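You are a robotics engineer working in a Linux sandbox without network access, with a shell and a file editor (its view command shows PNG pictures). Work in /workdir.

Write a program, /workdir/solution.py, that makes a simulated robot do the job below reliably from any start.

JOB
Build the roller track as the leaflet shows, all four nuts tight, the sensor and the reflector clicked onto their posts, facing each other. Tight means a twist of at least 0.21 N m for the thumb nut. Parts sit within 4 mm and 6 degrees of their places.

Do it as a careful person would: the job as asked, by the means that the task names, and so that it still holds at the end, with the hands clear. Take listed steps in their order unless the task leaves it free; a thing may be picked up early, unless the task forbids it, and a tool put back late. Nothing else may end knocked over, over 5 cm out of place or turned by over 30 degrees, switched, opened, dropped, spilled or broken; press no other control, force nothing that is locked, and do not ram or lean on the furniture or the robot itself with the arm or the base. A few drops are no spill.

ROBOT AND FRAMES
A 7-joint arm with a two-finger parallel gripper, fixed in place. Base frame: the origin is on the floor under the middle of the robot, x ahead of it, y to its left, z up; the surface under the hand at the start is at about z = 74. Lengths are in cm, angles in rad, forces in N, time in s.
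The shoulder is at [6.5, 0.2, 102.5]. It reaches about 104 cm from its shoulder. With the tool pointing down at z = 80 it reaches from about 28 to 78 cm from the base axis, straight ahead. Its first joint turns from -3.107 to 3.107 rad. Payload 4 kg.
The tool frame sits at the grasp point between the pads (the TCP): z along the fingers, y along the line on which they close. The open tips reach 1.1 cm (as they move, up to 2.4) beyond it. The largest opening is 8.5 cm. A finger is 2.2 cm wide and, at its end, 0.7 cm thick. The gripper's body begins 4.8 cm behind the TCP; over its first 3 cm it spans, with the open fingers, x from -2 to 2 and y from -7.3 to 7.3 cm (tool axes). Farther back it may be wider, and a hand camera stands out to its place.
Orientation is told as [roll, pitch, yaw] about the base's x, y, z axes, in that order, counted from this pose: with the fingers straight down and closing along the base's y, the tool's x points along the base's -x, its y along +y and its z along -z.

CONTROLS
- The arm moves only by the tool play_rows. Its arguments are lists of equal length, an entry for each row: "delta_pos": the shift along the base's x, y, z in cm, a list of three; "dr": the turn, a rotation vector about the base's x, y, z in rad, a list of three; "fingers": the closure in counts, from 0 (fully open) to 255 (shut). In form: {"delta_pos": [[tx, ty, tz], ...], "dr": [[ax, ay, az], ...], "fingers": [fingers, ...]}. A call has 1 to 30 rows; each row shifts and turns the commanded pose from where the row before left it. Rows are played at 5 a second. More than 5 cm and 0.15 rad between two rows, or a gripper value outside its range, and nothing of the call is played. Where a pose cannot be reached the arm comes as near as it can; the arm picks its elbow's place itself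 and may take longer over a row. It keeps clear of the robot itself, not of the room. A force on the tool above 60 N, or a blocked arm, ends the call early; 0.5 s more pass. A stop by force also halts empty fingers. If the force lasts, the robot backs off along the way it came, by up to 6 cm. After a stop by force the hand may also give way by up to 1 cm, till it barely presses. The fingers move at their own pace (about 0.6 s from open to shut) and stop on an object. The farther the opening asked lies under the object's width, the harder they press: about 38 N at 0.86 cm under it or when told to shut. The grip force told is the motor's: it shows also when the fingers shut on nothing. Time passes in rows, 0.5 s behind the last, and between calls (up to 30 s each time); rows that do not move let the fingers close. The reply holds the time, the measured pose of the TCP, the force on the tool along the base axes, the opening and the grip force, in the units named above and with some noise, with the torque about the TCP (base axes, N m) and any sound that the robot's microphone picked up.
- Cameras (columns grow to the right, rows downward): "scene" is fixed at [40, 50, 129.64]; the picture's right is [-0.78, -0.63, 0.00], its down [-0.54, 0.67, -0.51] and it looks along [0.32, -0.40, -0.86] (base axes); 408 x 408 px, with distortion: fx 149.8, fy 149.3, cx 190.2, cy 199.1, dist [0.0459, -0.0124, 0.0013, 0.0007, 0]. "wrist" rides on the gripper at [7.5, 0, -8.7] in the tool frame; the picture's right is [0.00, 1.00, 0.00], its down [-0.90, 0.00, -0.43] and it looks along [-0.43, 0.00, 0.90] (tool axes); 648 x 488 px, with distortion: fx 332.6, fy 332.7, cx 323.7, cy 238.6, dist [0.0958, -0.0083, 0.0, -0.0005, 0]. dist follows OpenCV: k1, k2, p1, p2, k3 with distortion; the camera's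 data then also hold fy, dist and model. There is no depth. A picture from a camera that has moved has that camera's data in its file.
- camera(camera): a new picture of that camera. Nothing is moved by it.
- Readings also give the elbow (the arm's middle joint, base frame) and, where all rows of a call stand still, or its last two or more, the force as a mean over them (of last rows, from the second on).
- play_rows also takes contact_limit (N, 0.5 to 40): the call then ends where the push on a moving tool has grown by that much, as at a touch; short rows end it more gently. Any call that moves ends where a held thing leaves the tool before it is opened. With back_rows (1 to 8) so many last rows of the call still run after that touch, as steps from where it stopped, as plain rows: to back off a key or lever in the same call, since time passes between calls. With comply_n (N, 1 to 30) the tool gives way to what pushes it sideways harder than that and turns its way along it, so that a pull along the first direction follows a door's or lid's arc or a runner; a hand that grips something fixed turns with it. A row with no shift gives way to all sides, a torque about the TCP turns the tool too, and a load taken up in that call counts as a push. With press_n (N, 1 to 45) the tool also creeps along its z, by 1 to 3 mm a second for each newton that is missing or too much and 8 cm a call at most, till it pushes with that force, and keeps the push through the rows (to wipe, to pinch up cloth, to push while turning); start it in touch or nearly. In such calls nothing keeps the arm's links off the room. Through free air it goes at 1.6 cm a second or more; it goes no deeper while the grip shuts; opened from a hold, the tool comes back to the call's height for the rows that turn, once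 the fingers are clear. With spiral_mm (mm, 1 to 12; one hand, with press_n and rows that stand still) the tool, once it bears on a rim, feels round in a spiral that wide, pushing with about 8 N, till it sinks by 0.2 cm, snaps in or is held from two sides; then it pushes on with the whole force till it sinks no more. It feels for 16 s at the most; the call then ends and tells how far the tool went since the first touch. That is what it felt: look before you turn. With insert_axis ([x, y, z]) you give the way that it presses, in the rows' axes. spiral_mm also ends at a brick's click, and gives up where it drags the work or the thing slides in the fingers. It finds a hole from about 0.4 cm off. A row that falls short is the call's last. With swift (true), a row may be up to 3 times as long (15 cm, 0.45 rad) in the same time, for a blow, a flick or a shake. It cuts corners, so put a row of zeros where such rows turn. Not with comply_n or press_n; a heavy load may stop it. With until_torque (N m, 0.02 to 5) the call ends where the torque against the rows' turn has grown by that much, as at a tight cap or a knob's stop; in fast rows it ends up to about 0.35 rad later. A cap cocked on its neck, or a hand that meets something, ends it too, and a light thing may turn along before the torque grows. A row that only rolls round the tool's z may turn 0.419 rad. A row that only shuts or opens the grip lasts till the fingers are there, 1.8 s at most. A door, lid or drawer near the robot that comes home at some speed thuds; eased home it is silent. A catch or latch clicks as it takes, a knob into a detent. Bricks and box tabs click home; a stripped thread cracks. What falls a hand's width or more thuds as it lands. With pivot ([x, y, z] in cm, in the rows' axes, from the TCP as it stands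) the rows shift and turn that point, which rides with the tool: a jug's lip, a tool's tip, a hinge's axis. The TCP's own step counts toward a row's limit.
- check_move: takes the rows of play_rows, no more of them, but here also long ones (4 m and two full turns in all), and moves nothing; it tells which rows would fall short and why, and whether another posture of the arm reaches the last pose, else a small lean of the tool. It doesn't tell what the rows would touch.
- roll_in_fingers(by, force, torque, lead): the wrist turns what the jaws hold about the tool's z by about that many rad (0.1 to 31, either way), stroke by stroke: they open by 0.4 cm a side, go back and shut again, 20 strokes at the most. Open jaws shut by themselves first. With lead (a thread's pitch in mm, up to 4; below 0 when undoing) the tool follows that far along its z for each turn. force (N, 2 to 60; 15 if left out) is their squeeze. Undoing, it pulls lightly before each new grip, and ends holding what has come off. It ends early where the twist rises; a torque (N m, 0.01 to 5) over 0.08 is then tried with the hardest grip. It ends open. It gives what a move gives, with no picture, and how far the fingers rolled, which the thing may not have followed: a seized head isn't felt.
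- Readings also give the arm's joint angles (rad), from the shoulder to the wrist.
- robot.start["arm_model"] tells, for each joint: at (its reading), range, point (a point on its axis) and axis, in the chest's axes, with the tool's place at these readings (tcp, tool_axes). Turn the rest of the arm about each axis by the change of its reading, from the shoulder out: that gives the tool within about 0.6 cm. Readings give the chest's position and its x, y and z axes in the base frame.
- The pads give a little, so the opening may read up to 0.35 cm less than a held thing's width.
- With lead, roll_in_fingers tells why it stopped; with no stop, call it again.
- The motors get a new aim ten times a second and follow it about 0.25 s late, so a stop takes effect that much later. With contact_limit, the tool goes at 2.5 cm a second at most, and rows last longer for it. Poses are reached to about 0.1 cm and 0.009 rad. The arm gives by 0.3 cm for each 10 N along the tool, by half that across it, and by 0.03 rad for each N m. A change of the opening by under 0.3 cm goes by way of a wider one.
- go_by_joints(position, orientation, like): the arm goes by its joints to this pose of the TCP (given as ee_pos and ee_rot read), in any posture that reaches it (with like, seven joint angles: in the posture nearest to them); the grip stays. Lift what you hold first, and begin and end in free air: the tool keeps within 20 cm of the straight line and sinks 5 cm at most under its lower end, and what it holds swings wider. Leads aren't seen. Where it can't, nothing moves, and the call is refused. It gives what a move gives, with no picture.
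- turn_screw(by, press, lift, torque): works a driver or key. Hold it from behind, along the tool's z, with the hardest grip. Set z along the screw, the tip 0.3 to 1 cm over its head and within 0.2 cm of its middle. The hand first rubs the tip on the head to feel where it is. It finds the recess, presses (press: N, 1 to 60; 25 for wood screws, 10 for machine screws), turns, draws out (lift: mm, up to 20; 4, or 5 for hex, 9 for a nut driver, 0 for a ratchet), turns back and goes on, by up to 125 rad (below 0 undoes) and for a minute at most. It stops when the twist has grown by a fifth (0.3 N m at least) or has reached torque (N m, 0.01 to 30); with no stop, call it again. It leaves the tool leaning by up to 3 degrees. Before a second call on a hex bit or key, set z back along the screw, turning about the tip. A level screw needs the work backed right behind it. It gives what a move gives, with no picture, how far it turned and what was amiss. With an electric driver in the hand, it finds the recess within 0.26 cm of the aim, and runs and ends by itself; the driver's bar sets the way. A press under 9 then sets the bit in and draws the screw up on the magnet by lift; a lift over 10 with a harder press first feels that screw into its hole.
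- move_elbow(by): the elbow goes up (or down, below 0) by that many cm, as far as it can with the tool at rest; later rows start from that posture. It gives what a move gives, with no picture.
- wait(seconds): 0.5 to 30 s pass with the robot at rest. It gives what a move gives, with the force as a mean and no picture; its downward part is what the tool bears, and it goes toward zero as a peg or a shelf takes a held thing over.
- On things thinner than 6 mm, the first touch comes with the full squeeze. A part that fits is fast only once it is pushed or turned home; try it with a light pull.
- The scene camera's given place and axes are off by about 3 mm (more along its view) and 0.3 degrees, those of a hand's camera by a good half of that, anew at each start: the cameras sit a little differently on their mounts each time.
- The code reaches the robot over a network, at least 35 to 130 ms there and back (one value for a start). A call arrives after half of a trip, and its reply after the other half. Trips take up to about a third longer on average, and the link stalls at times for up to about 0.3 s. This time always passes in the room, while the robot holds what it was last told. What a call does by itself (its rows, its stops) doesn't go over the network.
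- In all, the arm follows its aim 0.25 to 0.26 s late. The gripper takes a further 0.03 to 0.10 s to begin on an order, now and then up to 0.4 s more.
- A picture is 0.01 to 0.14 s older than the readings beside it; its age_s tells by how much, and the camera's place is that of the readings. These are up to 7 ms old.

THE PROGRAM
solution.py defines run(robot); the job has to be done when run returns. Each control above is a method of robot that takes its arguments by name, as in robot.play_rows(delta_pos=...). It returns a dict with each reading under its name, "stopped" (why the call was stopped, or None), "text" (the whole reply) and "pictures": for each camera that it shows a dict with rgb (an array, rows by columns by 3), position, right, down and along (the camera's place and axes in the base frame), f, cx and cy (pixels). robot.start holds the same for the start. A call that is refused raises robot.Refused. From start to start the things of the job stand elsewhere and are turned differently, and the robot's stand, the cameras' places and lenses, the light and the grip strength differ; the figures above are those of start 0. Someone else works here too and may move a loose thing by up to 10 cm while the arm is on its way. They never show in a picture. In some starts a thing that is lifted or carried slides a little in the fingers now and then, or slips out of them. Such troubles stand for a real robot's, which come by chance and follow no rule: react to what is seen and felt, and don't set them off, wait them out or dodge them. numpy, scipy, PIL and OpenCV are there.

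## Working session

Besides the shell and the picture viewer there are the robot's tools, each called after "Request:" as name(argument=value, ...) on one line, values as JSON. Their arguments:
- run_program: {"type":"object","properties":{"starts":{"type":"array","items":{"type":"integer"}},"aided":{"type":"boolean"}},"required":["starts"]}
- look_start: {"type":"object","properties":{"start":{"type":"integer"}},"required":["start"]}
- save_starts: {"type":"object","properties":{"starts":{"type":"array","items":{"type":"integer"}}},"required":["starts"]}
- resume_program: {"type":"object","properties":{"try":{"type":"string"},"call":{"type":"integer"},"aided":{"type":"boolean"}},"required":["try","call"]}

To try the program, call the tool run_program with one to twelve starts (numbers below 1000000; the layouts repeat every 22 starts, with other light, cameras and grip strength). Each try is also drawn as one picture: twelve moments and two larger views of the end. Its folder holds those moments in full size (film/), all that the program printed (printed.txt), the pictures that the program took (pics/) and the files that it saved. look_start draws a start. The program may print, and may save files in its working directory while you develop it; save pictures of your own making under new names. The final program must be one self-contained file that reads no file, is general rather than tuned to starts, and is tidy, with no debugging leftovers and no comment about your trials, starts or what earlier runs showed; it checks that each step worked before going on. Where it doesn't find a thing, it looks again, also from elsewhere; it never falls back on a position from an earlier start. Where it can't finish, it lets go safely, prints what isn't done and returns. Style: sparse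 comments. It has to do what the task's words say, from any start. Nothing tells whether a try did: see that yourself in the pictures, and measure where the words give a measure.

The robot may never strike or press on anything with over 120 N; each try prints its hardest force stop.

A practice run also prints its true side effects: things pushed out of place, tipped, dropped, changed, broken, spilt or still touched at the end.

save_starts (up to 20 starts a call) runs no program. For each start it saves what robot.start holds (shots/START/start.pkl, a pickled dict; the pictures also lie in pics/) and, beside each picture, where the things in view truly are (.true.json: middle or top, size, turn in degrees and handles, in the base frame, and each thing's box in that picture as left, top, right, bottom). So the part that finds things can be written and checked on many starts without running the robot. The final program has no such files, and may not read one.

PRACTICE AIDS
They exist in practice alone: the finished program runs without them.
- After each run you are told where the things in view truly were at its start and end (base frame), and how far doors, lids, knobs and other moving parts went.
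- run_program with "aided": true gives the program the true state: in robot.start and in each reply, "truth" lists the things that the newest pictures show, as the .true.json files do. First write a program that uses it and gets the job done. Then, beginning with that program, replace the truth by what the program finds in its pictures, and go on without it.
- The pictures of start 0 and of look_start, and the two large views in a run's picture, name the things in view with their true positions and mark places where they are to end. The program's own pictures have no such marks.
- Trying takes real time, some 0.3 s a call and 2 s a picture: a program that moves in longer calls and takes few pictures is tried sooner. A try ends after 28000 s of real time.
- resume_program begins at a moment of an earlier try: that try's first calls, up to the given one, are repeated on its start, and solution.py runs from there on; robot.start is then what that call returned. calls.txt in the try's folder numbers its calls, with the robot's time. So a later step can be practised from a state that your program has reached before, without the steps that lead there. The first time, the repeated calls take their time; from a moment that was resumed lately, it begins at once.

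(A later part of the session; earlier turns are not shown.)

```bash
cd /workdir; cat src/d_arm.py src/e_planner.py
```

```text
# ---------------------------------------------------------------- the arm

SHOULDER = np.array([6.0, 0.0, 102.48])
UPPER_ARM, FOREARM, HAND = 42.08, 31.43, 30.95
STRETCH = 72.8
DOWN = turn(x=pi)


class Mishap(Exception):
    """A step did not go as planned, and may be tried again."""


class Impasse(Exception):
    """The job cannot be finished."""


def posed(position, rotation):
    """Stacks of poses from positions and a scipy rotation."""
    poses = np.tile(np.eye(4), (len(position), 1, 1))
    poses[:, :3, 3], poses[:, :3, :3] = position, rotation.as_matrix()
    return poses


def wrists(poses):
    """The wrist centres seen from the shoulder, and the least and most radius that is easy at their heights."""
    wrist = poses[:, :3, 3] - HAND * poses[:, :3, 2] - SHOULDER
    squares = np.array([26, FOREARM, STRETCH])[:, None] ** 2 - (wrist[:, 2] - np.array([0, 41.6, 0])[:, None]) ** 2
    folded, upright, stretched = np.sqrt(np.maximum(squares, 0))
    return wrist, np.maximum(folded, 5 + upright), stretched


def spare_reach(poses):
    wrist, _, most = wrists(poses)
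    return most - norm(wrist[:, :2], axis=1)


def joints(poses):
    """Joint angles with the elbow up."""
    wrist = wrists(poses)[0]
    swing = np.arctan2(wrist[:, 1], wrist[:, 0])
    cosine = ((wrist ** 2).sum(axis=1) - UPPER_ARM ** 2 - FOREARM ** 2) / (2 * UPPER_ARM * FOREARM)
    elbow = np.arccos(np.clip(cosine, -1, 1))
    lift = np.arctan2(norm(wrist[:, :2], axis=1), wrist[:, 2])
    lift -= np.arctan2(FOREARM * np.sin(elbow), UPPER_ARM + FOREARM * np.cos(elbow))
    hand = Rotation.from_euler('YZ', np.c_[-lift - elbow, -swing]).as_matrix() @ poses[:, :3, :3] * (-1, -1, 1)
    return np.c_[swing, lift, 0 * lift, elbow, -np.arctan2(hand[:, 1, 2], hand[:, 0, 2]),
                 np.arccos(np.clip(hand[:, 2, 2], -1, 1)), -np.arctan2(hand[:, 2, 1], -hand[:, 2, 0])]


def strain(poses):
    """How awkward each tool pose is for the arm; infinite where it is out of reach."""
    wrist, least, most = wrists(poses)
    radius, angles = norm(wrist[:, :2], axis=1), abs(joints(poses))
    within = (least < radius) & (radius < most) & (poses[:, 2, 2] < -0.44)
    within &= (angles[:, 4:] < (1.5, 1.95, 2.75)).all(axis=1) & (angles[:, 5] > 0.25)
    return np.where(within, ramp(radius - most, -2, 0) + ramp(angles[:, 6], 2, 2.75) + 0.05 * angles[:, 6], np.inf)


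def pulled_into_reach(poses):
    wrist, least, most = wrists(poses)
    radius = norm(wrist[:, :2], axis=1)
    poses = poses.copy()
    poses[:, :2, 3] += wrist[:, :2] * (np.clip(radius, least + 0.01, most - 0.01) / radius - 1)[:, None]
    return poses


def leaned_into_reach(pose, pivot):
    """The tool pose, leaned about the pivot as far as the arm is too short for it."""
    axis = np.cross(pivot - SHOULDER, Z)
    lean = max(-spare_reach(pose[None])[0], 0) / HAND
    return shift(*pivot) @ turn(*lean * axis / norm(axis)) @ shift(*-pivot) @ pose


def polar(pose):
    """Azimuth, radius, height, lean (two numbers) and spin of a tool pose."""
    offset = pose[:3, 3] - SHOULDER
    local = turn(z=-heading(offset)) @ pose
    lean = np.cross(-Z, local[:3, 2])
    lean *= np.arccos(np.clip(-local[2, 2], -1, 1)) / max(norm(lean), 1e-9)
    last_joint = joints(pose[None])[0, 6]
    spin = last_joint + wrap(heading((turn(*-lean) @ local)[:, 0]) - last_joint)
    return np.array([heading(offset), norm(offset[:2]), pose[2, 3], lean[0], lean[1], spin])


def from_polar(azimuth, radius, height, lean_x=0, lean_y=0, spin=0):
    return shift(*SHOULDER[:2], height) @ turn(z=azimuth) @ shift(radius) @ turn(lean_x, lean_y) @ turn(z=spin) @ DOWN


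def view_over(point, aside):
    """A tool pose from which the camera sees the bench round the point."""
    azimuth, radius = polar(shift(*point))[:2]
    return from_polar(azimuth + aside / radius, radius, point[2] + 22, 0, -0.44 * ramp(radius, 35, 55))


def between(start, end, shares):
    spins = Rotation.from_rotvec(np.outer(shares, rotation_vector(end @ inv(start))))
    return posed(start[:3, 3] + np.outer(shares, (end - start)[:3, 3]), spins * Rotation.from_matrix(start[:3, :3]))


def line(start, end, step):
    """Poses on the straight way, at most a step apart."""
    count = int(max(norm((end - start)[:3, 3]), angle_between(start, end) / 0.03) / step) + 1
    return between(start, end, np.arange(1, count + 1) / count)


def finger_counts(width):
    return int(np.clip(round(30 * (8.5 - width)), 0, 255))


class Arm:
    def __init__(self, robot):
        self.robot, self.fingers, self.sounds = robot, 0, ''
        self.note(robot.start)

    def note(self, reply):
        self.reply, self.width = reply, reply['grip_width']
        self.sounds += str(reply.get('heard') or '')
        self.tool = posed([reply['ee_pos']], Rotation.from_euler('xyz', reply['ee_rot']))[0] @ turn(y=pi)
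        return reply

    def play(self, poses, **options):
        """One row for each pose, counted from the measured pose. Returns why it was stopped, or None."""
        path = np.concatenate([[self.tool], poses])
        shifts = np.diff(path[:, :3, 3], axis=0)
        turns = Rotation.from_matrix(path[1:, :3, :3] @ path[:-1, :3, :3].transpose(0, 2, 1)).as_rotvec()
        for k in range(0, len(shifts), 30):
            rows = shifts[k:k + 30].tolist()
            self.note(self.robot.play_rows(delta_pos=rows, dr=turns[k:k + 30].tolist(),
                                           fingers=[self.fingers] * len(rows), **options))
            if self.reply['stopped']:
                break
        return self.reply['stopped']

    def follow(self, poses, step=4.5, **options):
        return self.play(np.concatenate([line(a, b, step) for a, b in zip([self.tool, *poses], poses)]), **options)

    def move(self, goal, step=4.5, **options):
        return self.follow([goal], step, **options)

    def feel(self, goal, force=4.0, step=0.2):
        """Goes slowly towards the goal; tells whether it touched something."""
        return bool(self.move(goal, step, contact_limit=force))

    def settle(self, goal, points=np.zeros((1, 3)), tolerance=0.07):
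        """Corrects the pose until these points, in tool axes, are where the goal puts them."""
        for share in (1, 1, 0.6, 0.5, 0.5, 0.4, 0.4, 0.4):
            miss = (apply(self.tool, points) - apply(goal, points)) * (1, 1, 0.5)
            if norm(miss, axis=1).max() < tolerance and angle_between(self.tool, goal) < 0.012:
                return
            self.move(between(self.tool, goal, [share])[0], 2)

    def rise(self, height, step=4.5):
        self.follow(pulled_into_reach(line(self.tool, shift(z=height) @ self.tool, step)), 4.9)

    def open_to(self, width):
        self.fingers = finger_counts(width)
        self.play([self.tool])

    def wind_to(self, angle):
        """Turns the tool about its axis until the last joint reads about this angle."""
        way = self.reply['joint angles'][6] - angle
        self.play([self.tool @ turn(z=part) for part in np.linspace(0, way, int(abs(way) / 0.14) + 2)[1:]])

    def has_reached(self, goal):
        return norm((self.tool - goal)[:3, 3]) < 1.5 and angle_between(self.tool, goal) < 0.1

    def has_clicked(self):
        return 'snap' in self.sounds.split('pop')[-1]

    def take_posture(self):
        """Brings the arm into its elbow-up posture."""
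        azimuth = polar(self.tool)[0]
        for radius, height, aside in ((52, 112, 0), (56, 114, -0.5), (56, 114, 0.5), (45, 104, 0), (60, 122, 0)):
            goal = from_polar(azimuth + aside, radius, height, 0, -0.38)
            angles = Rotation.from_matrix((goal @ turn(y=pi))[:3, :3]).as_euler('xyz')
            try:
                return self.note(self.robot.go_by_joints(position=goal[:3, 3].tolist(), orientation=angles.tolist(),
                                                         like=joints(goal[None])[0].tolist()))
            except self.robot.Refused:
                continue
        raise Mishap('the arm cannot take its working posture')

    def mind_elbow(self):
        if abs(self.reply['joint angles'][2]) > 0.9:
            self.note(self.robot.move_elbow(by=20))


# ---------------------------------------------------------------- planning

Grasp = namedtuple('Grasp', 'cost pick hold width opening')
Grasp.__doc__ = 'pick and hold: the tool in the axes of the part as it lies, and as it is set down.'


def filled(corners, count):
    """Points on all lines between these corners."""
    pairs = np.array(list(itertools.combinations(corners, 2)))
    return np.concatenate([pairs[:, 0] + s * (pairs[:, 1] - pairs[:, 0]) for s in np.linspace(0, 1, count)])


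@functools.lru_cache(None)
def hand_points(opening):
    """Points on the finger ends, and on the rest of the hand with its camera, in tool axes."""
    pieces = gripper_pieces(opening)
    camera = np.array(list(itertools.product((3, 10), (-4, 4), (-7.5, -12))))
    wrist = np.array(list(itertools.product((-4.6, 4.6), (-4.6, 4.6), (-13, -31))))
    ends, rest = pieces[0:2] + pieces[4:6], pieces[2:4] + pieces[6:8] + [camera, wrist]
    return tuple(np.unique(np.concatenate([filled(p, 5) for p in part]).round(2), axis=0) for part in (ends, rest))


def tip_corners(width):
    return np.array(list(itertools.product((-1.1, 1.1), (-width / 2 - 0.7, width / 2 + 0.7), [finger_reach(width)])))


def spread_over(poses, points):
    return points @ poses[:, :3, :3].transpose(0, 2, 1) + poses[:, None, :3, 3]


class Relief:
    """The heights of the known things, as a map of the bench."""
    CELL, SIZE = 0.2, 1200

    def __init__(self, things, bench):
        self.bench = bench
        heights = np.full((self.SIZE, self.SIZE), bench - 0.5, np.float32)
        hulls = [apply(thing.pose, solid.corners) for thing in things for solid in thing.shape.bulk]
        for corners in sorted(hulls, key=lambda corners: corners[:, 2].max()):
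            cv2.fillConvexPoly(heights, cv2.convexHull(self.cells(corners)), corners[:, 2].max())
        self.widened = {0: heights}

    def cells(self, points):
        return np.clip(points[..., :2] / self.CELL + (self.SIZE + 1) / 2, 0, self.SIZE - 1).astype(np.int32)

    def clearance(self, points, margin):
        """How far the lowest of the points (last but one axis) stays over the things, widened by the margin."""
        if margin not in self.widened:
            size = 2 * round(margin / self.CELL) + 1
            disc = cv2.getStructuringElement(cv2.MORPH_ELLIPSE, (size, size))
            self.widened[margin] = cv2.dilate(self.widened[0], disc)
        cells = self.cells(points)
        return (points[..., 2] - self.widened[margin][cells[..., 1], cells[..., 0]]).min(axis=-1)


def hand_cost(poses, width, opening, relief):
    """How awkward and how tight each pose is for a hand that grips or lets go there."""
    cost = strain(poses)
    within = np.isfinite(cost)
    gap = spread_over(poses[within], tip_corners(width))[..., 2].min(axis=1) - relief.bench
    cost[within] += np.where(gap < 0.05, np.inf, 2 * ramp(gap, 0.35, 0))
    ends, rest = hand_points(round(opening, 1))
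    ends = ends + (finger_reach(width) - finger_reach(opening)) * Z
    for points, over, penalties in ((ends, 0.2, (np.inf, 3, 1, 0.3)), (rest, 0.5, (np.inf, np.inf, 2, 1))):
        within = np.isfinite(cost)
        points = spread_over(poses[within], points)
        for margin, penalty in zip((0, 0.2, 0.6, 1.2), penalties):
            cost[within] += np.where(relief.clearance(points, margin) < over, penalty, 0)
    return cost


def grasp_family(shape, final, fallen):
    """Height of the grip on the part, depths of the tips past it, offsets along it, yaws, most pitch, most roll.

    A final grasp is fit to mount the part; the others only serve to lay it elsewhere.
    """
    if shape in ROLLERS:
        if final:
            return 0, (0.95, 0.7), both_ways(1, 2, 3.5), (0, pi), 0.6, 0.5
        return 0, (0.95, 0.7, 0.45, 0.25, 0, -0.3), both_ways(2, 4, 6), (0, pi), 1, 0.5
    if shape is STOP:
        return 1.7, (0.9,), both_ways(1, 2, 3.5), (0, pi), 0.5 if final else 0.8, 0 if final else 0.2
    if shape is RAIL:
        if final:
            return 0.3, (0.6, 0.3), (2.5, 3.5, 4.5), (0, pi), 0.5, 0
        return 0.3, (0.6, 0.3), both_ways(2, 4, 6, 8), (0, pi), 0.8, 0.4
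    if shape is NUT:
        depths = (0.65, 0.35, 0.1, -0.15) if fallen else (0.65, 0.35, 0.1)
        return 0.2, depths, (0,), np.arange(24) * pi / 12, 0.1 if final else 1, 0
    if final:
        return 0.9, (0.9,), (0,), (pi / 2, -pi / 2), 0.5, 0
    return 0.9, (0.9, 0.55, 0.25) if fallen else (0.9,), (0,), (pi / 2, -pi / 2, 0, pi), 0.8, 0.3


def grasps(thing, final, relief):
    """The ways to pick the thing up, the best first."""
    shape, fallen = thing.shape, has_fallen(thing.pose)
    if final and fallen:
        return []
    height, depths, offsets, yaws, most_pitch, most_roll = grasp_family(shape, final, fallen)
    pitches = [p for p in both_ways(0.03, 0.06, 0.1, 0.15, 0.22, *np.arange(3, 11) / 10) if abs(p) <= most_pitch]
    if fallen:
        pitches = np.arange(-31, 32) / 10
    rolls = [r for r in both_ways(0.1, 0.2, 0.3, 0.4, 0.5) if abs(r) <= most_roll]
    depth, offset, roll, pitch = np.array(list(itertools.product(depths, offsets, rolls, pitches))).T
    base = 4 * abs(pitch) + 0.4 * (abs(offset) - min(np.abs(offsets))) + 4 * (depths[0] - depth)
    base += abs(roll) * (4 if shape in ROLLERS else 15)
    if shape in ROLLERS:
        base[depth * np.cos(pitch) + 1.1 * abs(np.sin(pitch)) < 0.25 + 0.4 * (depth < 0.2)] = np.inf
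    own = Relief([thing], 0)
    found = {}
    for yaw in yaws:
        across = apply(turn(z=-yaw), shape.corners)[:, 1]
        width = 2.8 if shape is NUT else round(np.ptp(across), 1)
        grip = np.c_[offset, 0 * offset + (across.min() + across.max()) / 2, 0 * offset + height]
        inward = DOWN @ posed(np.outer(depth - finger_reach(width), Z), Rotation.identity())
        picks, holds = (turn(z=yaw) @ posed(grip, Rotation.from_euler('XY', np.c_[angle, pitch])) @ inward
                        for angle in (roll, 0 * roll))
        poses = thing.pose @ picks
        lowest = spread_over(poses, tip_corners(width))[..., 2].min(axis=1)
        rough = np.where(lowest > relief.bench + 0.05, base + strain(poses), np.inf)
        order = np.argsort(rough)[:min(np.isfinite(rough).sum(), 400)]
        order = order[own.clearance(spread_over(poses[order], hand_points(width)[1]), 0) > 0.2]
        for slack, penalty in ((1.5, 0), (0.9, 0.8)) + (() if final else ((0.45, 4),)):
            cost = base[order] + penalty + hand_cost(poses[order], width, width + slack, relief)
            for price, k in zip(cost, order):
                kind = round(4 * yaw * shape.symmetry / (2 * pi)) % 4, depth[k], offset[k], pitch[k]
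                if price < (found[kind].cost if kind in found else np.inf):
                    found[kind] = Grasp(price, picks[k], holds[k], width, width + slack)
    return sorted(found.values(), key=lambda grasp: grasp.cost)[:200]


def alike(shape, goal):
    """The poses in which a part sits just as it does in this one."""
    return [goal @ turn(z=2 * pi * k / shape.symmetry) for k in range(shape.symmetry)]


def seatings(shape, goal):
    """The poses in which a part can be mounted; a rail has the play to go on a little tilted."""
    tilts = both_ways(0.035, 0.065) if shape is RAIL else [0]
    return [pose @ turn(x=tilt) for tilt in tilts for pose in alike(shape, goal)]


def best_transfer(options, goals, relief, reserve=0):
    """The cheapest (cost, grasp, goal) with which the hand can also let go at a goal, or None."""
    found = []
    for width in {grasp.width for grasp in options}:
        some = [grasp for grasp in options if grasp.width == width]
        holds, base = np.array([grasp.hold for grasp in some]), np.array([grasp.cost for grasp in some])
        for goal in goals:
            cost = base + hand_cost(goal @ holds, width, width + RELEASE, relief)
            cost += 0 if has_fallen(goal) else 200 * abs(goal[2, 1])
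            spare = spare_reach(goal @ holds)
            cost += np.where(spare < reserve, np.inf, 10 * ramp(spare, 1.5, 0))
            found.append((cost.min(), some[cost.argmin()], goal))
    return min((entry for entry in found if entry[0] < np.inf), key=lambda entry: entry[0], default=None)


def best_mounting(thing, goals, relief):
    """The same for mounting a thing. What is clicked on may tip in the fingers, which takes some reach to right."""
    return best_transfer(grasps(thing, True, relief), goals, relief, 2.5 if thing.shape in OPTICS else 0)


def can_stand_up(thing, relief):
    foot = shift(*thing.place[:2], relief.bench + thing.shape.rest)
    return best_transfer(grasps(thing, False, relief), [foot @ turn(z=k * pi / 6) for k in range(12)], relief)


def route(start, goal, points, relief):
    """Poses that lead these points (tool axes) from start to goal, no higher than the things on the way ask."""
    a, b = polar(start), polar(goal)
    count = int(max(abs(b - a) * (0.25 * max(a[1], b[1]), 0.25, 0, 9, 9, 9))) + 2
    share = np.linspace(0, 1, count)[:, None]
    plans = []
    for pull in (0, 6, 12):
        rows = a + share * (b - a)
        rows[:, 1] -= pull * np.sin(pi * share[:, 0]) * ramp(rows[:, 1], 45, 60)
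        poses = pulled_into_reach(np.array([from_polar(*row) for row in rows]))
        swept = spread_over(poses, points)
        over_loose = swept[..., 2].min(axis=1) - relief.bench - TALLEST_PART
        floor = poses[:, 2, 3] + 1.5 - np.minimum(relief.clearance(swept, 2.0), over_loose)
        plans.append((max(floor.max(), min(a[2], b[2])), pull, poses))
    cruise, _, poses = min(plans, key=lambda plan: plan[0] + 0.2 * plan[1])
    poses[:, 2, 3] = np.maximum(np.linspace(a[2], b[2], count), cruise)
    legs = line(start, poses[0], 4), poses, poses[[-1, -1]], line(poses[-1], goal, 4)
    return pulled_into_reach(np.concatenate(legs))
```

```bash
cd /workdir; cat src/f_bench.py
```

```text
# ---------------------------------------------------------------- finding and moving things

class Bench:
    """What is known of the things on the bench, and the ways to look at them and to move them."""

    def __init__(self, robot):
        self.robot, self.arm = robot, Arm(robot)
        self.lens = Lens(inv(self.arm.tool) @ camera_pose(robot.start['pictures']['wrist']))
        self.table = Tabletop(74.0)
        self.frame, self.frame_in_doubt, self.built = None, False, []
        self.stand, self.rack, self.loose, self.snags = [], [], [], []
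        self.held = self.grasp = self.home = None
        self.survey_variants = itertools.cycle(((0, 0), (0.25, 4), (-0.25, 8)))

    def fixed(self):
        if self.frame is None:
            return []
        return [self.frame] + self.stand + [Thing(place.shape, self.frame.pose @ place.pose) for place in self.built]

    def others(self, thing=None):
        return self.fixed() + [other for other in self.loose if other is not thing]

    def relief(self, without=None):
        return Relief(self.others(without) + self.rack + self.snags, self.table.height)

    def look(self):
        return Picture(self.robot.camera(camera='wrist')['pictures']['wrist'], self.lens, self.arm.width)

    def travel(self, goal, opening=None):
        arm = self.arm
        points = list(hand_points(round(max(arm.width, opening or 0), 1)))
        if self.held:
            points.append(apply(self.held.pose, self.held.shape.edges[::5, :3]))
        if opening:
            arm.fingers = finger_counts(opening)
        for _ in range(2):
            way = route(arm.tool, goal, np.vstack(points), self.relief())
            stopped = arm.follow(way)
            self.check_hold()
            if stopped:
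                raise Mishap(f'the arm was stopped on its way: {stopped}')
            if arm.has_reached(way[-1]):
                return arm.mind_elbow()
            arm.rise(15)
            arm.take_posture()
        raise Mishap('the arm falls short of its goal')

    def look_from(self, pose):
        self.travel(pose, 8.5)
        return self.look()

    # -- the scene as a whole

    def look_round(self, pose, height, aside):
        """Four pictures of the spot from all sides."""
        azimuth, radius = polar(pose)[:2]
        return [self.look_from(from_polar(azimuth, radius, self.table.height + height, spin=spin) @ shift(aside))
                for spin in (-2.3, -0.8, 0.8, 2.3)]

    def frame_views(self):
        return self.look_round(self.frame.pose, 23.5, 2)

    def fit_frame(self, pictures, way, **options):
        return fit(FRAME, self.frame.pose, pictures, (way, way, 0, 0, 0, way / 30), self.others()[1:], **options)

    def find_frame(self):
        """Finds the frame; the first time, also learns from it how the camera sits on the hand."""
        former = self.frame
        for height, azimuths in ((112, (0.5, 0, -0.5)), (112, (-0.9, -1.5)), (112, (0.9, 1.5)),
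                                 (104, (1.2, 0.7, 0.25)), (104, (-0.25, -0.7, -1.2))):
            pictures = [self.look_from(from_polar(azimuth, 56, height, 0, -0.38)) for azimuth in azimuths]
            centre = from_polar(np.mean(azimuths), 56, height)[:3, 3]
            for found in detect(FRAME, 1, pictures, [], self.table, centre, 60):
                self.frame = Thing(FRAME, shift(z=self.table.height - found.place[2]) @ found.pose)
                error = (former is None) * np.array([0.15, 0.15, 0.15, 0.003, 0.003, 0.003])
                self.frame = self.fit_frame(pictures + self.frame_views(), 0.3, mount_spread=error)
                if self.frame.quality > 0.45:
                    self.lens.margin = 7
                    return
                self.frame = former
                if former is None:
                    self.lens.mount = np.eye(4)
        raise Mishap('the frame was not found')

    def measure_frame(self):
        """Measures the frame anew, and searches for it if it has gone. Returns the pictures."""
        pictures = self.frame_views()
        found = self.fit_frame(pictures, 0.5)
        if found.quality > NO_FIT:
            self.frame = found
        else:
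            self.find_frame()
            pictures = self.frame_views()
        self.frame_in_doubt = False
        return pictures

    def check_frame(self, picture):
        still, moved = self.fit_frame([picture], 0.05), self.fit_frame([picture], 0.5)
        if moved.quality > still.quality + 0.08 and norm(moved.pose - still.pose) > 0.2:
            self.measure_frame()

    def survey(self):
        """Looks over the whole bench and finds all parts that are not built in yet."""
        aside, lower = next(self.survey_variants)
        azimuth, asides = polar(self.frame.pose)[0] + aside, np.array((0.9, 0.3, -0.3, -0.9))
        views = [from_polar(azimuth + aside, 48, 110 - lower) for aside in asides]
        views += [from_polar(azimuth - aside, 65, 113 - lower, 0, -0.44) for aside in asides]
        self.take_stock([self.look_from(view) for view in views])

    def take_stock(self, pictures):
        table, centre, self.loose = self.table, self.frame.place, []
        self.stand = self.stand or detect_stand(pictures, self.fixed(), table, centre)
        table.trace(pictures, self.fixed())
        for shape in (RAIL, STOP, STEEL, BRAKE, SENSOR, REFLECTOR, NUT):
            count = sum(place.shape is shape and place not in self.built for place in PLACES)
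            if count:
                self.loose += detect(shape, count, pictures, self.others(), table, centre, 70)
        self.rack = self.rack or detect_rack(pictures, self.others(), table)
        table.note_bare(pictures, self.others())

    # -- single things

    def replace(self, thing, found):
        self.loose = [found if other is thing else other for other in self.loose if found or other is not thing]
        return found

    def inspect(self, thing, grasp):
        """Measures the thing from close by. If it has moved, notes where to and returns None."""
        shape, others = thing.shape, self.others(thing)
        guesses = self.table.guesses(shape, thing.pose)
        around = self.look_round(thing.pose, 14, 4) if shape in self.table.upset else []
        if around:
            found, picture = refit(shape, guesses, around, others), around[-1]
        else:
            picture = self.look_from(thing.pose @ grasp.pick @ shift(z=-11 - 0.5 * shape.corners[:, 0].max()))
            found = refit(shape, [thing.pose] if shape in ROLLERS else guesses, [picture], others, slack=0.6)
            found = cross_check(found, picture, others, self.table)
        if found.quality < 0.45:
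            pictures = [self.look_from(view_over(thing.place, aside)) for aside in (7, -7)]
            nearby = detect(shape, 1, pictures, others, self.table, thing.place, 22)
            found = max([refit(shape, guesses, pictures, others)] + nearby, key=merit)
        if found.quality < GOOD_FIT or norm(found.place - thing.place) > 3:
            self.replace(thing, found if found.quality >= GOOD_FIT else None)
            return None
        if shape in OPTICS and around:
            found = right_way_round(found, around)
        if shape in OPTICS and not has_fallen(found.pose):
            thing = self.replace(thing, found)
            found = self.find_window(found, picture)
        return self.replace(thing, found)

    def find_window(self, thing, picture):
        """Tells the front of the sensor or reflector from its back."""
        views = np.array([thing.pose @ turn(z=yaw + aside) @ turn(y=lean) @ DOWN @ shift(z=-13)
                          for yaw in (pi / 2, -pi / 2) for aside in (0, 0.6, -0.6) for lean in (0.3, 0.1)])
        views = pulled_into_reach(views)
        for view in views[np.argsort(strain(views))]:
            side = facing(thing, picture)
            if side:
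                pose = thing.pose @ turn(z=pi * (side < 0))
                return refit(thing.shape, [pose], [picture], self.others(thing), slack=0.3)
            picture = self.look_from(view)
        raise Mishap(f'the front of the {thing.shape.name} cannot be seen')

    def pick(self, thing, grasp):
        arm, shape = self.arm, thing.shape
        tips = apply(thing.pose @ grasp.pick, tip_corners(grasp.opening))
        over = shift(z=apply(thing.pose, shape.corners)[:, 2].max() + 1.0 - tips[:, 2].min())
        self.travel(over @ thing.pose @ grasp.pick, grasp.opening)
        picture, others = self.look(), self.others(thing)
        found = fit(shape, thing.pose, [picture], 0.3 * shape.leeway(thing.pose), others)
        found = cross_check(found, picture, others, self.table)
        if found.quality > POOR_FIT:
            self.replace(thing, found)
        if found.quality <= POOR_FIT or norm(found.place - thing.place) > 0.8:
            raise Mishap(f'the {shape.name} is not where it was')
        thing = found
        goal = thing.pose @ grasp.pick
        arm.settle(pulled_into_reach((over @ goal)[None])[0], tolerance=0.12)
        if not arm.feel(goal, step=0.3):
            arm.settle(goal, tolerance=0.1)
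        elif arm.tool[2, 3] - goal[2, 3] < 0.5:
            arm.open_to(grasp.width + 0.3)
            arm.feel(goal)
        else:
            self.note_snag(grasp.opening)
            raise Mishap(f'something is in the way of the fingers at the {shape.name}')
        arm.open_to(0)
        if not -0.45 < arm.width - grasp.width < 0.7:
            if arm.width > grasp.width:
                self.note_snag(arm.width, 0.5)
            arm.open_to(grasp.opening)
            raise Mishap(f'the fingers missed the {shape.name}')
        miss = (inv(arm.tool) @ goal)[:3, 3]
        self.held, self.grasp, self.home = Thing(shape, shift(miss[0], 0, miss[2]) @ inv(grasp.hold)), grasp, thing
        self.replace(thing, None)
        arm.rise(3, 1.5)
        self.check_hold()

    def note_snag(self, opening, over=0.0):
        self.snags += [Thing(SNAG, shift(*tip + over * Z)) for tip in apply(self.arm.tool, tip_corners(opening))]

    def check_hold(self):
        if self.held and self.arm.width < self.grasp.width - 1:
            shape, self.held = self.held.shape, None
            self.loose.append(self.home)
            raise Mishap(f'the {shape.name} slipped out of the fingers')

    def gauge(self):
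        """Measures how the part sits in the fingers. Returns the picture."""
        picture, held = self.look(), self.held
        closing = abs(held.pose[1, :3])
        spread = np.r_[0.5 - 0.42 * closing, 0.01 + 0.06 * closing]
        found = fit(held.shape, picture.tool @ held.pose, [picture], spread)
        if found.quality > 0.3:
            pose = inv(picture.tool) @ found.pose
            moved, sight = pose[:3, 3] - held.place, held.place - self.lens.on_tool[:3, 3]
            depth = sight * (moved @ sight) / (sight @ sight)
            if held.shape in SMALL_PARTS and norm(moved - depth) < 0.18 and norm(depth) < 0.55:
                pose[:3, 3] -= depth  # the grip tells a small part's distance better than the picture
            self.held = Thing(held.shape, pose, found.quality)
        return picture

    def holding_at(self, pose, lift=0.0):
        """The tool pose that holds the part this far over that pose."""
        pose = shift(z=lift) @ pose
        return leaned_into_reach(pose @ inv(self.held.pose), pose[:3, 3])

    def release(self):
        self.held = None
        self.arm.open_to(self.grasp.width + RELEASE)

    def let_go(self):
        self.release()
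        self.arm.rise(4, 1)

    def put_down(self, pose):
        shape = self.held.shape
        self.travel(self.holding_at(pose, 2.5))
        self.gauge()
        self.arm.move(self.holding_at(pose, 1.2))
        self.arm.feel(self.holding_at(pose, -0.8), 3)
        self.loose.append(Thing(shape, pose))
        self.let_go()

    def resting_poses(self, thing, goal, stance):
        """Free poses on the bench within easy reach, the handiest first."""
        shape, relief = thing.shape, self.relief(thing)
        bare = self.table.bare
        spots = bare[(bare[:, :2] % 2 == 0).all(axis=1) & (norm(bare - self.frame.place, axis=1) < 58)]
        radii = norm(spots[:, :2] - SHOULDER[:2], axis=1)
        turns = np.arange(-6, 6) * pi / 6 if shape is not NUT or has_fallen(stance) else [0]
        spots, turns = np.repeat(spots[(radii > 36) & (radii < 68)], len(turns), axis=0), np.array(turns)
        turns = np.resize(turns, len(spots))
        yaws = turns + np.arctan2(spots[:, 1], spots[:, 0] - SHOULDER[0]) + heading(goal[:2, 0]) - polar(goal)[0]
        poses = posed(spots, Rotation.from_rotvec(np.outer(yaws, Z)))
        half = abs(apply(stance, shape.corners)).max(axis=0) + 1.5
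        outline = spread_over(poses, filled(half * [(1, 1, 0), (1, -1, 0), (-1, -1, 0), (-1, 1, 0)], 9))
        free = relief.clearance(outline, 2.0) > 0
        free[free] = KDTree(bare).query(outline[free])[0].max(axis=1) < 0.8
        order = np.argsort(norm(spots - thing.place, axis=1) + 6 * abs(turns))
        chosen = []
        for pose in poses[order[free[order]]]:
            if all(norm(pose[:3, 3] - other[:3, 3]) > 5 or pose[:3, 0] @ other[:3, 0] < 0.8 for other in chosen):
                chosen.append(pose)
                yield pose @ shape.resting(stance)

    def plan(self, thing, goals):
        return best_mounting(thing, goals, self.relief(thing))

    def staging(self, thing, goals):
        """A transfer after which the thing can be gripped for mounting or stood up, or at least lies more upright."""
        shape, relief = thing.shape, self.relief(thing)
        options, makeshift = grasps(thing, False, relief), None
        for stance in (shift(), *shape.falls) if has_fallen(thing.pose) else [shift()]:
            for pose in itertools.islice(self.resting_poses(thing, goals[0], stance), 40 if options else 0):
                move, laid = best_transfer(options, alike(shape, pose), relief), Thing(shape, pose)
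                if move and (can_stand_up(laid, relief) if has_fallen(pose) else best_mounting(laid, goals, relief)):
                    return move
                if pose[2, 2] > thing.pose[2, 2] + 0.5:
                    makeshift = makeshift or move
        return makeshift

    def restage(self, thing, goals):
        move = self.staging(thing, goals)
        if not move:
            self.snags = []
            raise Mishap(f'no way was found to grip the {thing.shape.name}')
        self.pick(thing, move[1])
        self.put_down(move[2])

    def choose(self, shape, goals):
        """The handiest loose thing of this shape, with a grasp that fits it."""
        choices = []
        for thing in self.loose:
            if thing.shape is shape:
                cost, grasp, _ = self.plan(thing, goals) or (None, None, None)
                if grasp is None:
                    grasp = (grasps(thing, False, self.relief(thing)) + [Grasp(20, DOWN, DOWN, 0, 0)])[0]
                    cost = 20 + grasp.cost
                choices.append((cost, thing, grasp))
        if not choices:
            raise Mishap(f'no {shape.name} is in sight')
        return min(choices, key=lambda choice: choice[0])[1:]

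    def fetch(self, place):
        """Takes up a part for this place. Returns its pose there, in frame axes."""
        if not any(thing.shape is place.shape for thing in self.loose):
            self.survey()
        goals = seatings(place.shape, self.frame.pose @ place.pose)
        for _ in range(4):
            thing = self.inspect(*self.choose(place.shape, goals))
            plan = thing and self.plan(thing, goals)
            if plan:
                self.pick(thing, plan[1])
                return inv(self.frame.pose) @ plan[2]
            if thing:
                self.restage(thing, goals)
        raise Mishap(f'no {place.shape.name} could be gripped for mounting')
```

```bash
cd /workdir; cat src/g_job.py
```

```text
# ---------------------------------------------------------------- the job

class Job(Bench):
    def frame_pull(self):
        """The shift that brings the frame's far side into easy reach, as far as there is room, or None."""
        pose = self.frame.pose
        lack = 2 - spare_reach(np.array([pose @ shift(0, y, 13) @ DOWN for y in (BAR_Y, -BAR_Y)])).min()
        inward = turn(z=polar(pose)[0])[:3, :3] @ -X
        relief = Relief(self.loose + self.rack, self.table.height)
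        for way in np.arange(min(lack + 0.5, 4.2), 1.5, -0.5):
            if relief.clearance(apply(pose, FRAME.edges[:, :3] * (1, 1, 0)) + way * inward, 1.2) > 0:
                return shift(*way * inward)
        return None

    def draw_frame_near(self):
        arm, pull, width = self.arm, self.frame_pull(), 2.6
        if pull is None:
            return
        grips = np.array([self.frame.pose @ shift(-2.5, y, BAR_TOP - 1.5 + finger_reach(width)) @ turn(z=yaw) @ DOWN
                          for y in (BAR_Y, -BAR_Y) for yaw in (0, pi)])
        grip = grips[np.argmin(strain(grips) - spare_reach(grips) / 4)]
        self.travel(shift(z=5) @ grip, width + 1.2)
        if not arm.feel(grip):
            arm.open_to(0)
            aim = pull @ arm.tool
            if abs(arm.width - width) < 0.4 and not arm.feel(aim, 35):
                arm.move(shift(*(arm.tool - aim)[:3, 3]) @ arm.tool)  # takes back what the loaded arm lags behind
            arm.open_to(width + 1.2)
        arm.rise(5, 1)
        self.find_frame()

    def align(self, place, pose):
        """Holds the part just over its entry, measuring it and the frame in one picture. Returns its pose when home."""
        self.travel(self.holding_at(self.frame.pose @ pose, place.entry + 1.8))
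        picture = self.gauge()
        others = self.others()[1:] + [Thing(place.shape, picture.tool @ self.held.pose)]
        frame = fit(FRAME, self.frame.pose, [picture], (0.1, 0.1, 0, 0, 0, 0.003), others)
        if frame.quality < NO_FIT:
            self.frame_in_doubt = True
            raise Mishap('the frame is not where it was')
        home = (frame if frame.quality > POOR_FIT else self.frame).pose @ pose
        self.hover(place, home)
        return home

    def hover(self, place, home):
        ends = np.outer((-0.7, 0.7), X) * place.shape.corners[:, 0].max()
        self.arm.settle(self.holding_at(home, place.entry + 0.6), apply(self.held.pose, ends))
        self.check_hold()

    def gap(self, home):
        return apply(self.arm.tool, self.held.place)[2] - home[2, 3]

    def lower(self, home, gap, force=4):
        touched = self.arm.feel(self.holding_at(home, gap), force)
        self.check_hold()
        return touched

    def search(self, force):
        """Feels round in a spiral until the part sinks, then pushes it down. An arm at full stretch only pushes."""
        spiral = {'spiral_mm': 3} if spare_reach(self.arm.tool[None])[0] > 0.6 else {}
        self.arm.play([self.arm.tool], press_n=force, insert_axis=[0, 0, -1], **spiral)
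        self.check_hold()

    def lay_in(self, place, home):
        """Lowers the part into its seat. Where it catches, tries a little along its length, then in a spiral."""
        touched = self.lower(home, -0.7)
        for along in () if place.shape is RAIL else (0.25, -0.25, 0):
            if self.gap(home) > place.entry - 0.55:
                self.hover(place, home @ shift(along))
                touched = self.lower(home @ shift(along), -0.7)
        for _ in range(2):
            if self.gap(home) > 0.5:
                self.search(9)
        return touched and self.gap(home) < 0.5

    def click_on(self, place, home):
        """Presses the part onto its post. One that tips in the fingers is let settle there, and pressed again."""
        arm = self.arm
        arm.sounds = ''
        self.lower(home, 0.3)
        self.search(20)
        if not arm.has_clicked() and self.gap(home) < 0.4:
            arm.open_to(self.grasp.width + RELEASE)
            arm.open_to(0)
            self.held = Thing(place.shape, inv(arm.tool) @ home)
            self.lower(home, -1, 20)
        return arm.has_clicked()

    def start_nut(self, place, home):
        self.lower(home, 0.4, 3)
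        self.search(6)
        return 0.25 < self.gap(home) < 1.1

    def roll_nut(self, nut, grip, angle, torque):
        """Centres the grip on the nut and rolls it. Returns how far, and whether the twist ended it."""
        arm = self.arm
        arm.wind_to(1.2)
        arm.settle(shift(*nut - apply(arm.tool, grip)) @ arm.tool, tolerance=0.1)
        reply = arm.note(self.robot.roll_in_fingers(by=angle, force=15, torque=torque, lead=PITCH))
        why = reply['stopped'] or ''
        if 'crack' in str(reply.get('heard')):
            raise Impasse('a thread has stripped')
        if 'nothing' in why:
            raise Mishap('the nut has come off its stud')
        return reply.get('fingers rolled', 0), 'twist' in why

    def screw_down(self, place, home):
        """Rolls the nut down until, twice more, it stands still under the twist; then draws it up in steps."""
        grip, gap = self.held.place * Z, self.gap(home)
        rolled = stops = 0
        self.release()
        for _ in range(16):
            nut = home[:3, 3] + max(gap - rolled / (2 * pi) * PITCH / 10, 0) * Z
            angle, torque = 15 if rolled < 35 else 4, TIGHT * (1.45 if rolled < 50 else 1.2)
            stroke, stopped = self.roll_nut(nut, grip, angle, torque)
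            rolled += stroke
            stops = stops + 1 if stopped and stroke < 0.5 else 0
            if stops >= 2 and rolled > 25:
                break
        else:
            raise Impasse(f'{place.name} does not get tight')
        for torque in FINAL_TWISTS:
            self.roll_nut(nut, grip, 2, torque)
        self.arm.wind_to(0)

    def seen_at(self, place, pictures):
        home = self.frame.pose @ place.pose
        others = [other for other in self.others() if norm(other.place - home[:3, 3]) > 0.1]
        found = fit(place.shape, home, pictures, (0.15, 0.1, 0.1, 0, 0.01, 0.01), others)
        if place.shape in OPTICS and sum(facing(found, picture) for picture in pictures) < 0:
            return False
        return found.quality > POOR_FIT

    def mount(self, place):
        seat = {NUT: self.start_nut, SENSOR: self.click_on, REFLECTOR: self.click_on}.get(place.shape, self.lay_in)
        pose = self.fetch(place)
        for _ in range(4):
            home = self.align(place, pose)
            if seat(place, home):
                break
        else:
            raise Mishap('it does not go into its place')
        if place.shape is NUT:
            self.screw_down(place, home)
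        self.built.append(place)
        self.let_go()

    def verify(self, place):
        """Looks for the part from just behind the hand and, failing that, from all round the frame."""
        views = pulled_into_reach((self.arm.tool @ shift(z=-8))[None])
        pictures = [self.look_from(view) for view in views[np.isfinite(strain(views))]]
        if pictures:
            self.check_frame(pictures[0])
        if not (pictures and self.seen_at(place, pictures) or self.seen_at(place, self.measure_frame())):
            self.built.remove(place)
            raise Mishap('it is not seen in its place')

    def make_safe(self):
        """Lays down what the hand holds, and lifts the hand clear."""
        self.arm.rise(4, 1)
        self.check_hold()
        if self.held:
            self.put_down(self.home.pose)

    def complete(self, place):
        for attempt in range(8):
            try:
                if attempt:
                    self.make_safe()
                if self.frame_in_doubt or attempt % 3 == 2:
                    self.measure_frame()
                if place not in self.built:
                    self.mount(place)
                return self.verify(place)
            except (Mishap, self.robot.Refused) as mishap:
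                print(f'{place.name}: {mishap}')
                self.table.upset |= {place.shape} & set(SMALL_PARTS)
        raise Impasse(f'gave up on {place.name}')

    def review(self):
        """Looks the whole track over, and strikes off what is not in its place."""
        pictures = self.measure_frame()
        self.built = [place for place in self.built if self.seen_at(place, pictures)]

    def build(self):
        self.arm.take_posture()
        self.find_frame()
        self.survey()
        self.draw_frame_near()
        for _ in range(2):
            for place in PLACES:
                if place not in self.built:
                    self.complete(place)
            self.review()
            if len(self.built) == len(PLACES):
                return


def run(robot):
    job = Job(robot)
    try:
        job.build()
    except (Impasse, Mishap, robot.Refused) as trouble:
        print(trouble)
    for _ in range(3):
        with contextlib.suppress(Mishap, robot.Refused):
            job.make_safe()
            break
    missing = [place.name for place in PLACES if place not in job.built]
    print('Not done: ' + ', '.join(missing) if missing else 'The roller track is built.')
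```

```bash
cd /workdir; md5sum solution.py; cp solution.py view/solution_031.py; cat tools/t_027.py
```

```text
88c7acb2eec220ed8be33827ac5f1a72  solution.py
# offsets from the places, from the true end positions reported for run 027
import numpy as np
# frame (x,y,yaw); 5 steel; brake; 2 rails; stop; 4 nuts; sensor; reflector
D={
144:"52.7 -1.5 99|54.6 -15.3 9|54.3 -10.3 9|51.0 9.5 9|53.5 -5.4 9|52.7 -0.3 9|51.8 4.6 9|61.9 -1.6 99|44.0 -4.3 -81|50.5 12.8 -81|63.4 -11.4 0|42.4 5.6 0|60.4 8.4 0|45.5 -14.1 0|40.0 -2.8 99|64.9 1.0 99",
145:"66.5 1.7 -91|66.9 15.6 -1|66.6 10.7 -1|66.5 5.6 0|66.5 0.6 -1|66.3 -9.3 179|66.6 -4.4 -1|57.4 3.4 90|75.5 3.1 -91|66.1 -12.6 -91|75.7 13.0 0|57.2 -6.7 0|75.4 -7.0 0|57.5 13.3 0|79.2 1.0 -91|54.1 1.3 -90",
146:"60.2 6.4 -97|61.8 20.2 -6|60.2 5.3 -6|61.4 15.2 -7|60.8 10.2 -7|59.0 -4.7 -6|59.5 0.4 173|51.3 8.7 -96|69.4 6.6 -96|58.3 -7.8 -97|68.2 -3.2 0|70.5 16.7 0|52.4 18.8 0|50.1 -1.1 0|72.8 4.3 -97|47.8 7.3 -96",
147:"55.0 9.7 -81|56.9 -1.2 9|53.4 18.5 10|54.4 13.5 9|55.1 8.7 9|52.8 23.5 -171|56.1 3.7 9|63.8 12.7 99|45.7 9.5 -81|57.3 -4.5 99|62.1 22.4 0|47.4 -0.2 0|44.2 19.5 0|65.4 2.7 0|67.7 11.2 -80|42.9 7.1 -80",
148:"56.6 -3.8 -93|57.2 10.1 -2|57.1 5.1 -2|56.9 0.0 -3|56.5 -4.9 -3|56.2 -14.9 -2|56.5 -9.9 -3|47.7 -1.9 88|65.7 -2.7 87|55.9 -18.2 87|47.2 -12.0 0|65.3 -12.8 0|66.2 7.2 0|48.0 8.0 0|69.3 -5.0 -92|44.2 -3.9 -93",
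149:"52.8 14.8 -83|54.1 3.7 7|51.1 28.6 7|51.5 23.7 7|52.3 18.7 7|52.9 13.7 7|53.4 8.7 7|61.5 17.3 97|43.7 15.2 97|54.7 0.5 -83|44.8 5.2 0|42.4 25.0 0|62.8 7.3 0|60.5 27.2 0|65.5 15.7 -83|40.5 12.7 -83",
150:"54.6 5.0 -90|54.6 18.9 1|54.7 13.9 0|54.7 8.8 0|54.7 3.9 0|54.7 -6.1 -179|54.6 -1.1 0|63.7 6.6 91|45.5 6.2 90|54.8 -9.4 -90|63.8 -3.5 0|63.6 16.5 0|45.4 16.3 0|45.6 -3.7 0|67.4 4.5 -89|42.2 4.3 -90",
151:"55.1 -3.0 -88|54.6 10.8 2|54.8 6.0 2|55.1 0.9 2|55.3 -4.1 2|55.5 -14.1 -178|55.4 -9.1 2|46.0 -2.0 -88|64.1 -1.2 92|55.8 -17.4 -88|45.6 8.1 0|64.6 -11.2 0|46.4 -11.9 0|63.8 8.8 0|67.9 -3.1 -88|42.8 -4.1 -88",
152:"53.5 10.0 -90|53.3 -1.1 0|53.4 23.9 0|53.4 19.0 0|53.4 13.9 0|53.5 8.8 180|53.5 3.9 0|44.5 11.3 -90|62.5 11.4 90|53.3 -4.4 -90|62.6 21.4 0|44.4 21.4 0|44.4 1.4 0|62.6 1.4 0|66.2 9.4 -90|41.1 9.4 -90",
153:"60.5 22.1 -90|60.4 36.0 0|60.6 31.1 0|60.5 26.0 0|60.6 21.1 0|60.5 11.0 0|60.6 16.0 0|51.4 23.6 -90|69.6 23.6 -90|60.3 7.7 -90|69.5 13.5 0|51.4 33.6 0|69.6 33.5 0|51.3 13.6 0|73.2 21.5 -90|48.0 21.6 -90",
154:"51.1 6.2 -87|51.8 -4.8 3|50.3 20.1 3|50.4 15.2 3|51.0 5.1 -177|50.8 10.2 3|51.2 0.2 3|60.2 8.0 93|41.8 7.0 93|52.0 -8.1 -87|59.5 18.1 0|60.6 -1.8 0|41.4 17.1 0|42.4 -2.8 0|63.8 6.3 -86|38.7 5.0 -87",
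155:"55.5 17.1 -91|55.2 6.0 -1|55.4 26.0 -1|55.3 20.9 -1|55.5 16.0 -1|55.7 31.0 180|55.3 11.0 -1|64.6 18.3 90|46.5 18.6 -90|55.2 2.7 -91|64.7 28.4 0|46.5 28.6 0|64.5 8.4 0|46.3 8.6 0|68.2 16.3 -90|43.1 16.6 -90"}
S=-13.9+5*np.arange(6)
K=[('steel',[(x,0) for x in S[[0,1,2,3,5]]],90,180)]*5+[('brake',[(S[4],0)],90,180)]+[('rail',[(-1.4,9),(-1.4,-9)],0,180)]*2+[('stop',[(14.4,0)],0,180)]+[('nut',[(x,y) for x in(-11.4,8.6) for y in(9,-9)],0,0)]*4+[('sensor',[(.6,12.73)],0,360),('reflector',[(.6,-12.4)],0,360)]
for n,s in D.items():
    f,*P=np.array([r.split() for r in s.split('|')],float); best=None
    for dy in np.linspace(-.5,.5,11):   # the frame's turn is told in whole degrees
        a=np.radians(f[2]+dy); R=np.array([[np.cos(a),np.sin(a)],[-np.sin(a),np.cos(a)]]); o=[]
        for p,(nm,G,y0,m) in zip(P,K):
            d=np.linalg.norm(R@(p[:2]-f[:2])-G,axis=1); o.append((d.min(),nm,int(d.argmin()),abs((p[2]-f[2]-y0+m/2)%m-m/2) if m else 0))
        c=sum(x[0]**2 for x in o)
        if best is None or c<best[0]: best=c,o
    o=best[1]; w=max(o); print(n,'places filled',len({x[1:3] for x in o}),'worst %.1f mm (%s)'%(10*w[0],w[1]),'worst turn %.0f deg'%max(x[3] for x in o))
```

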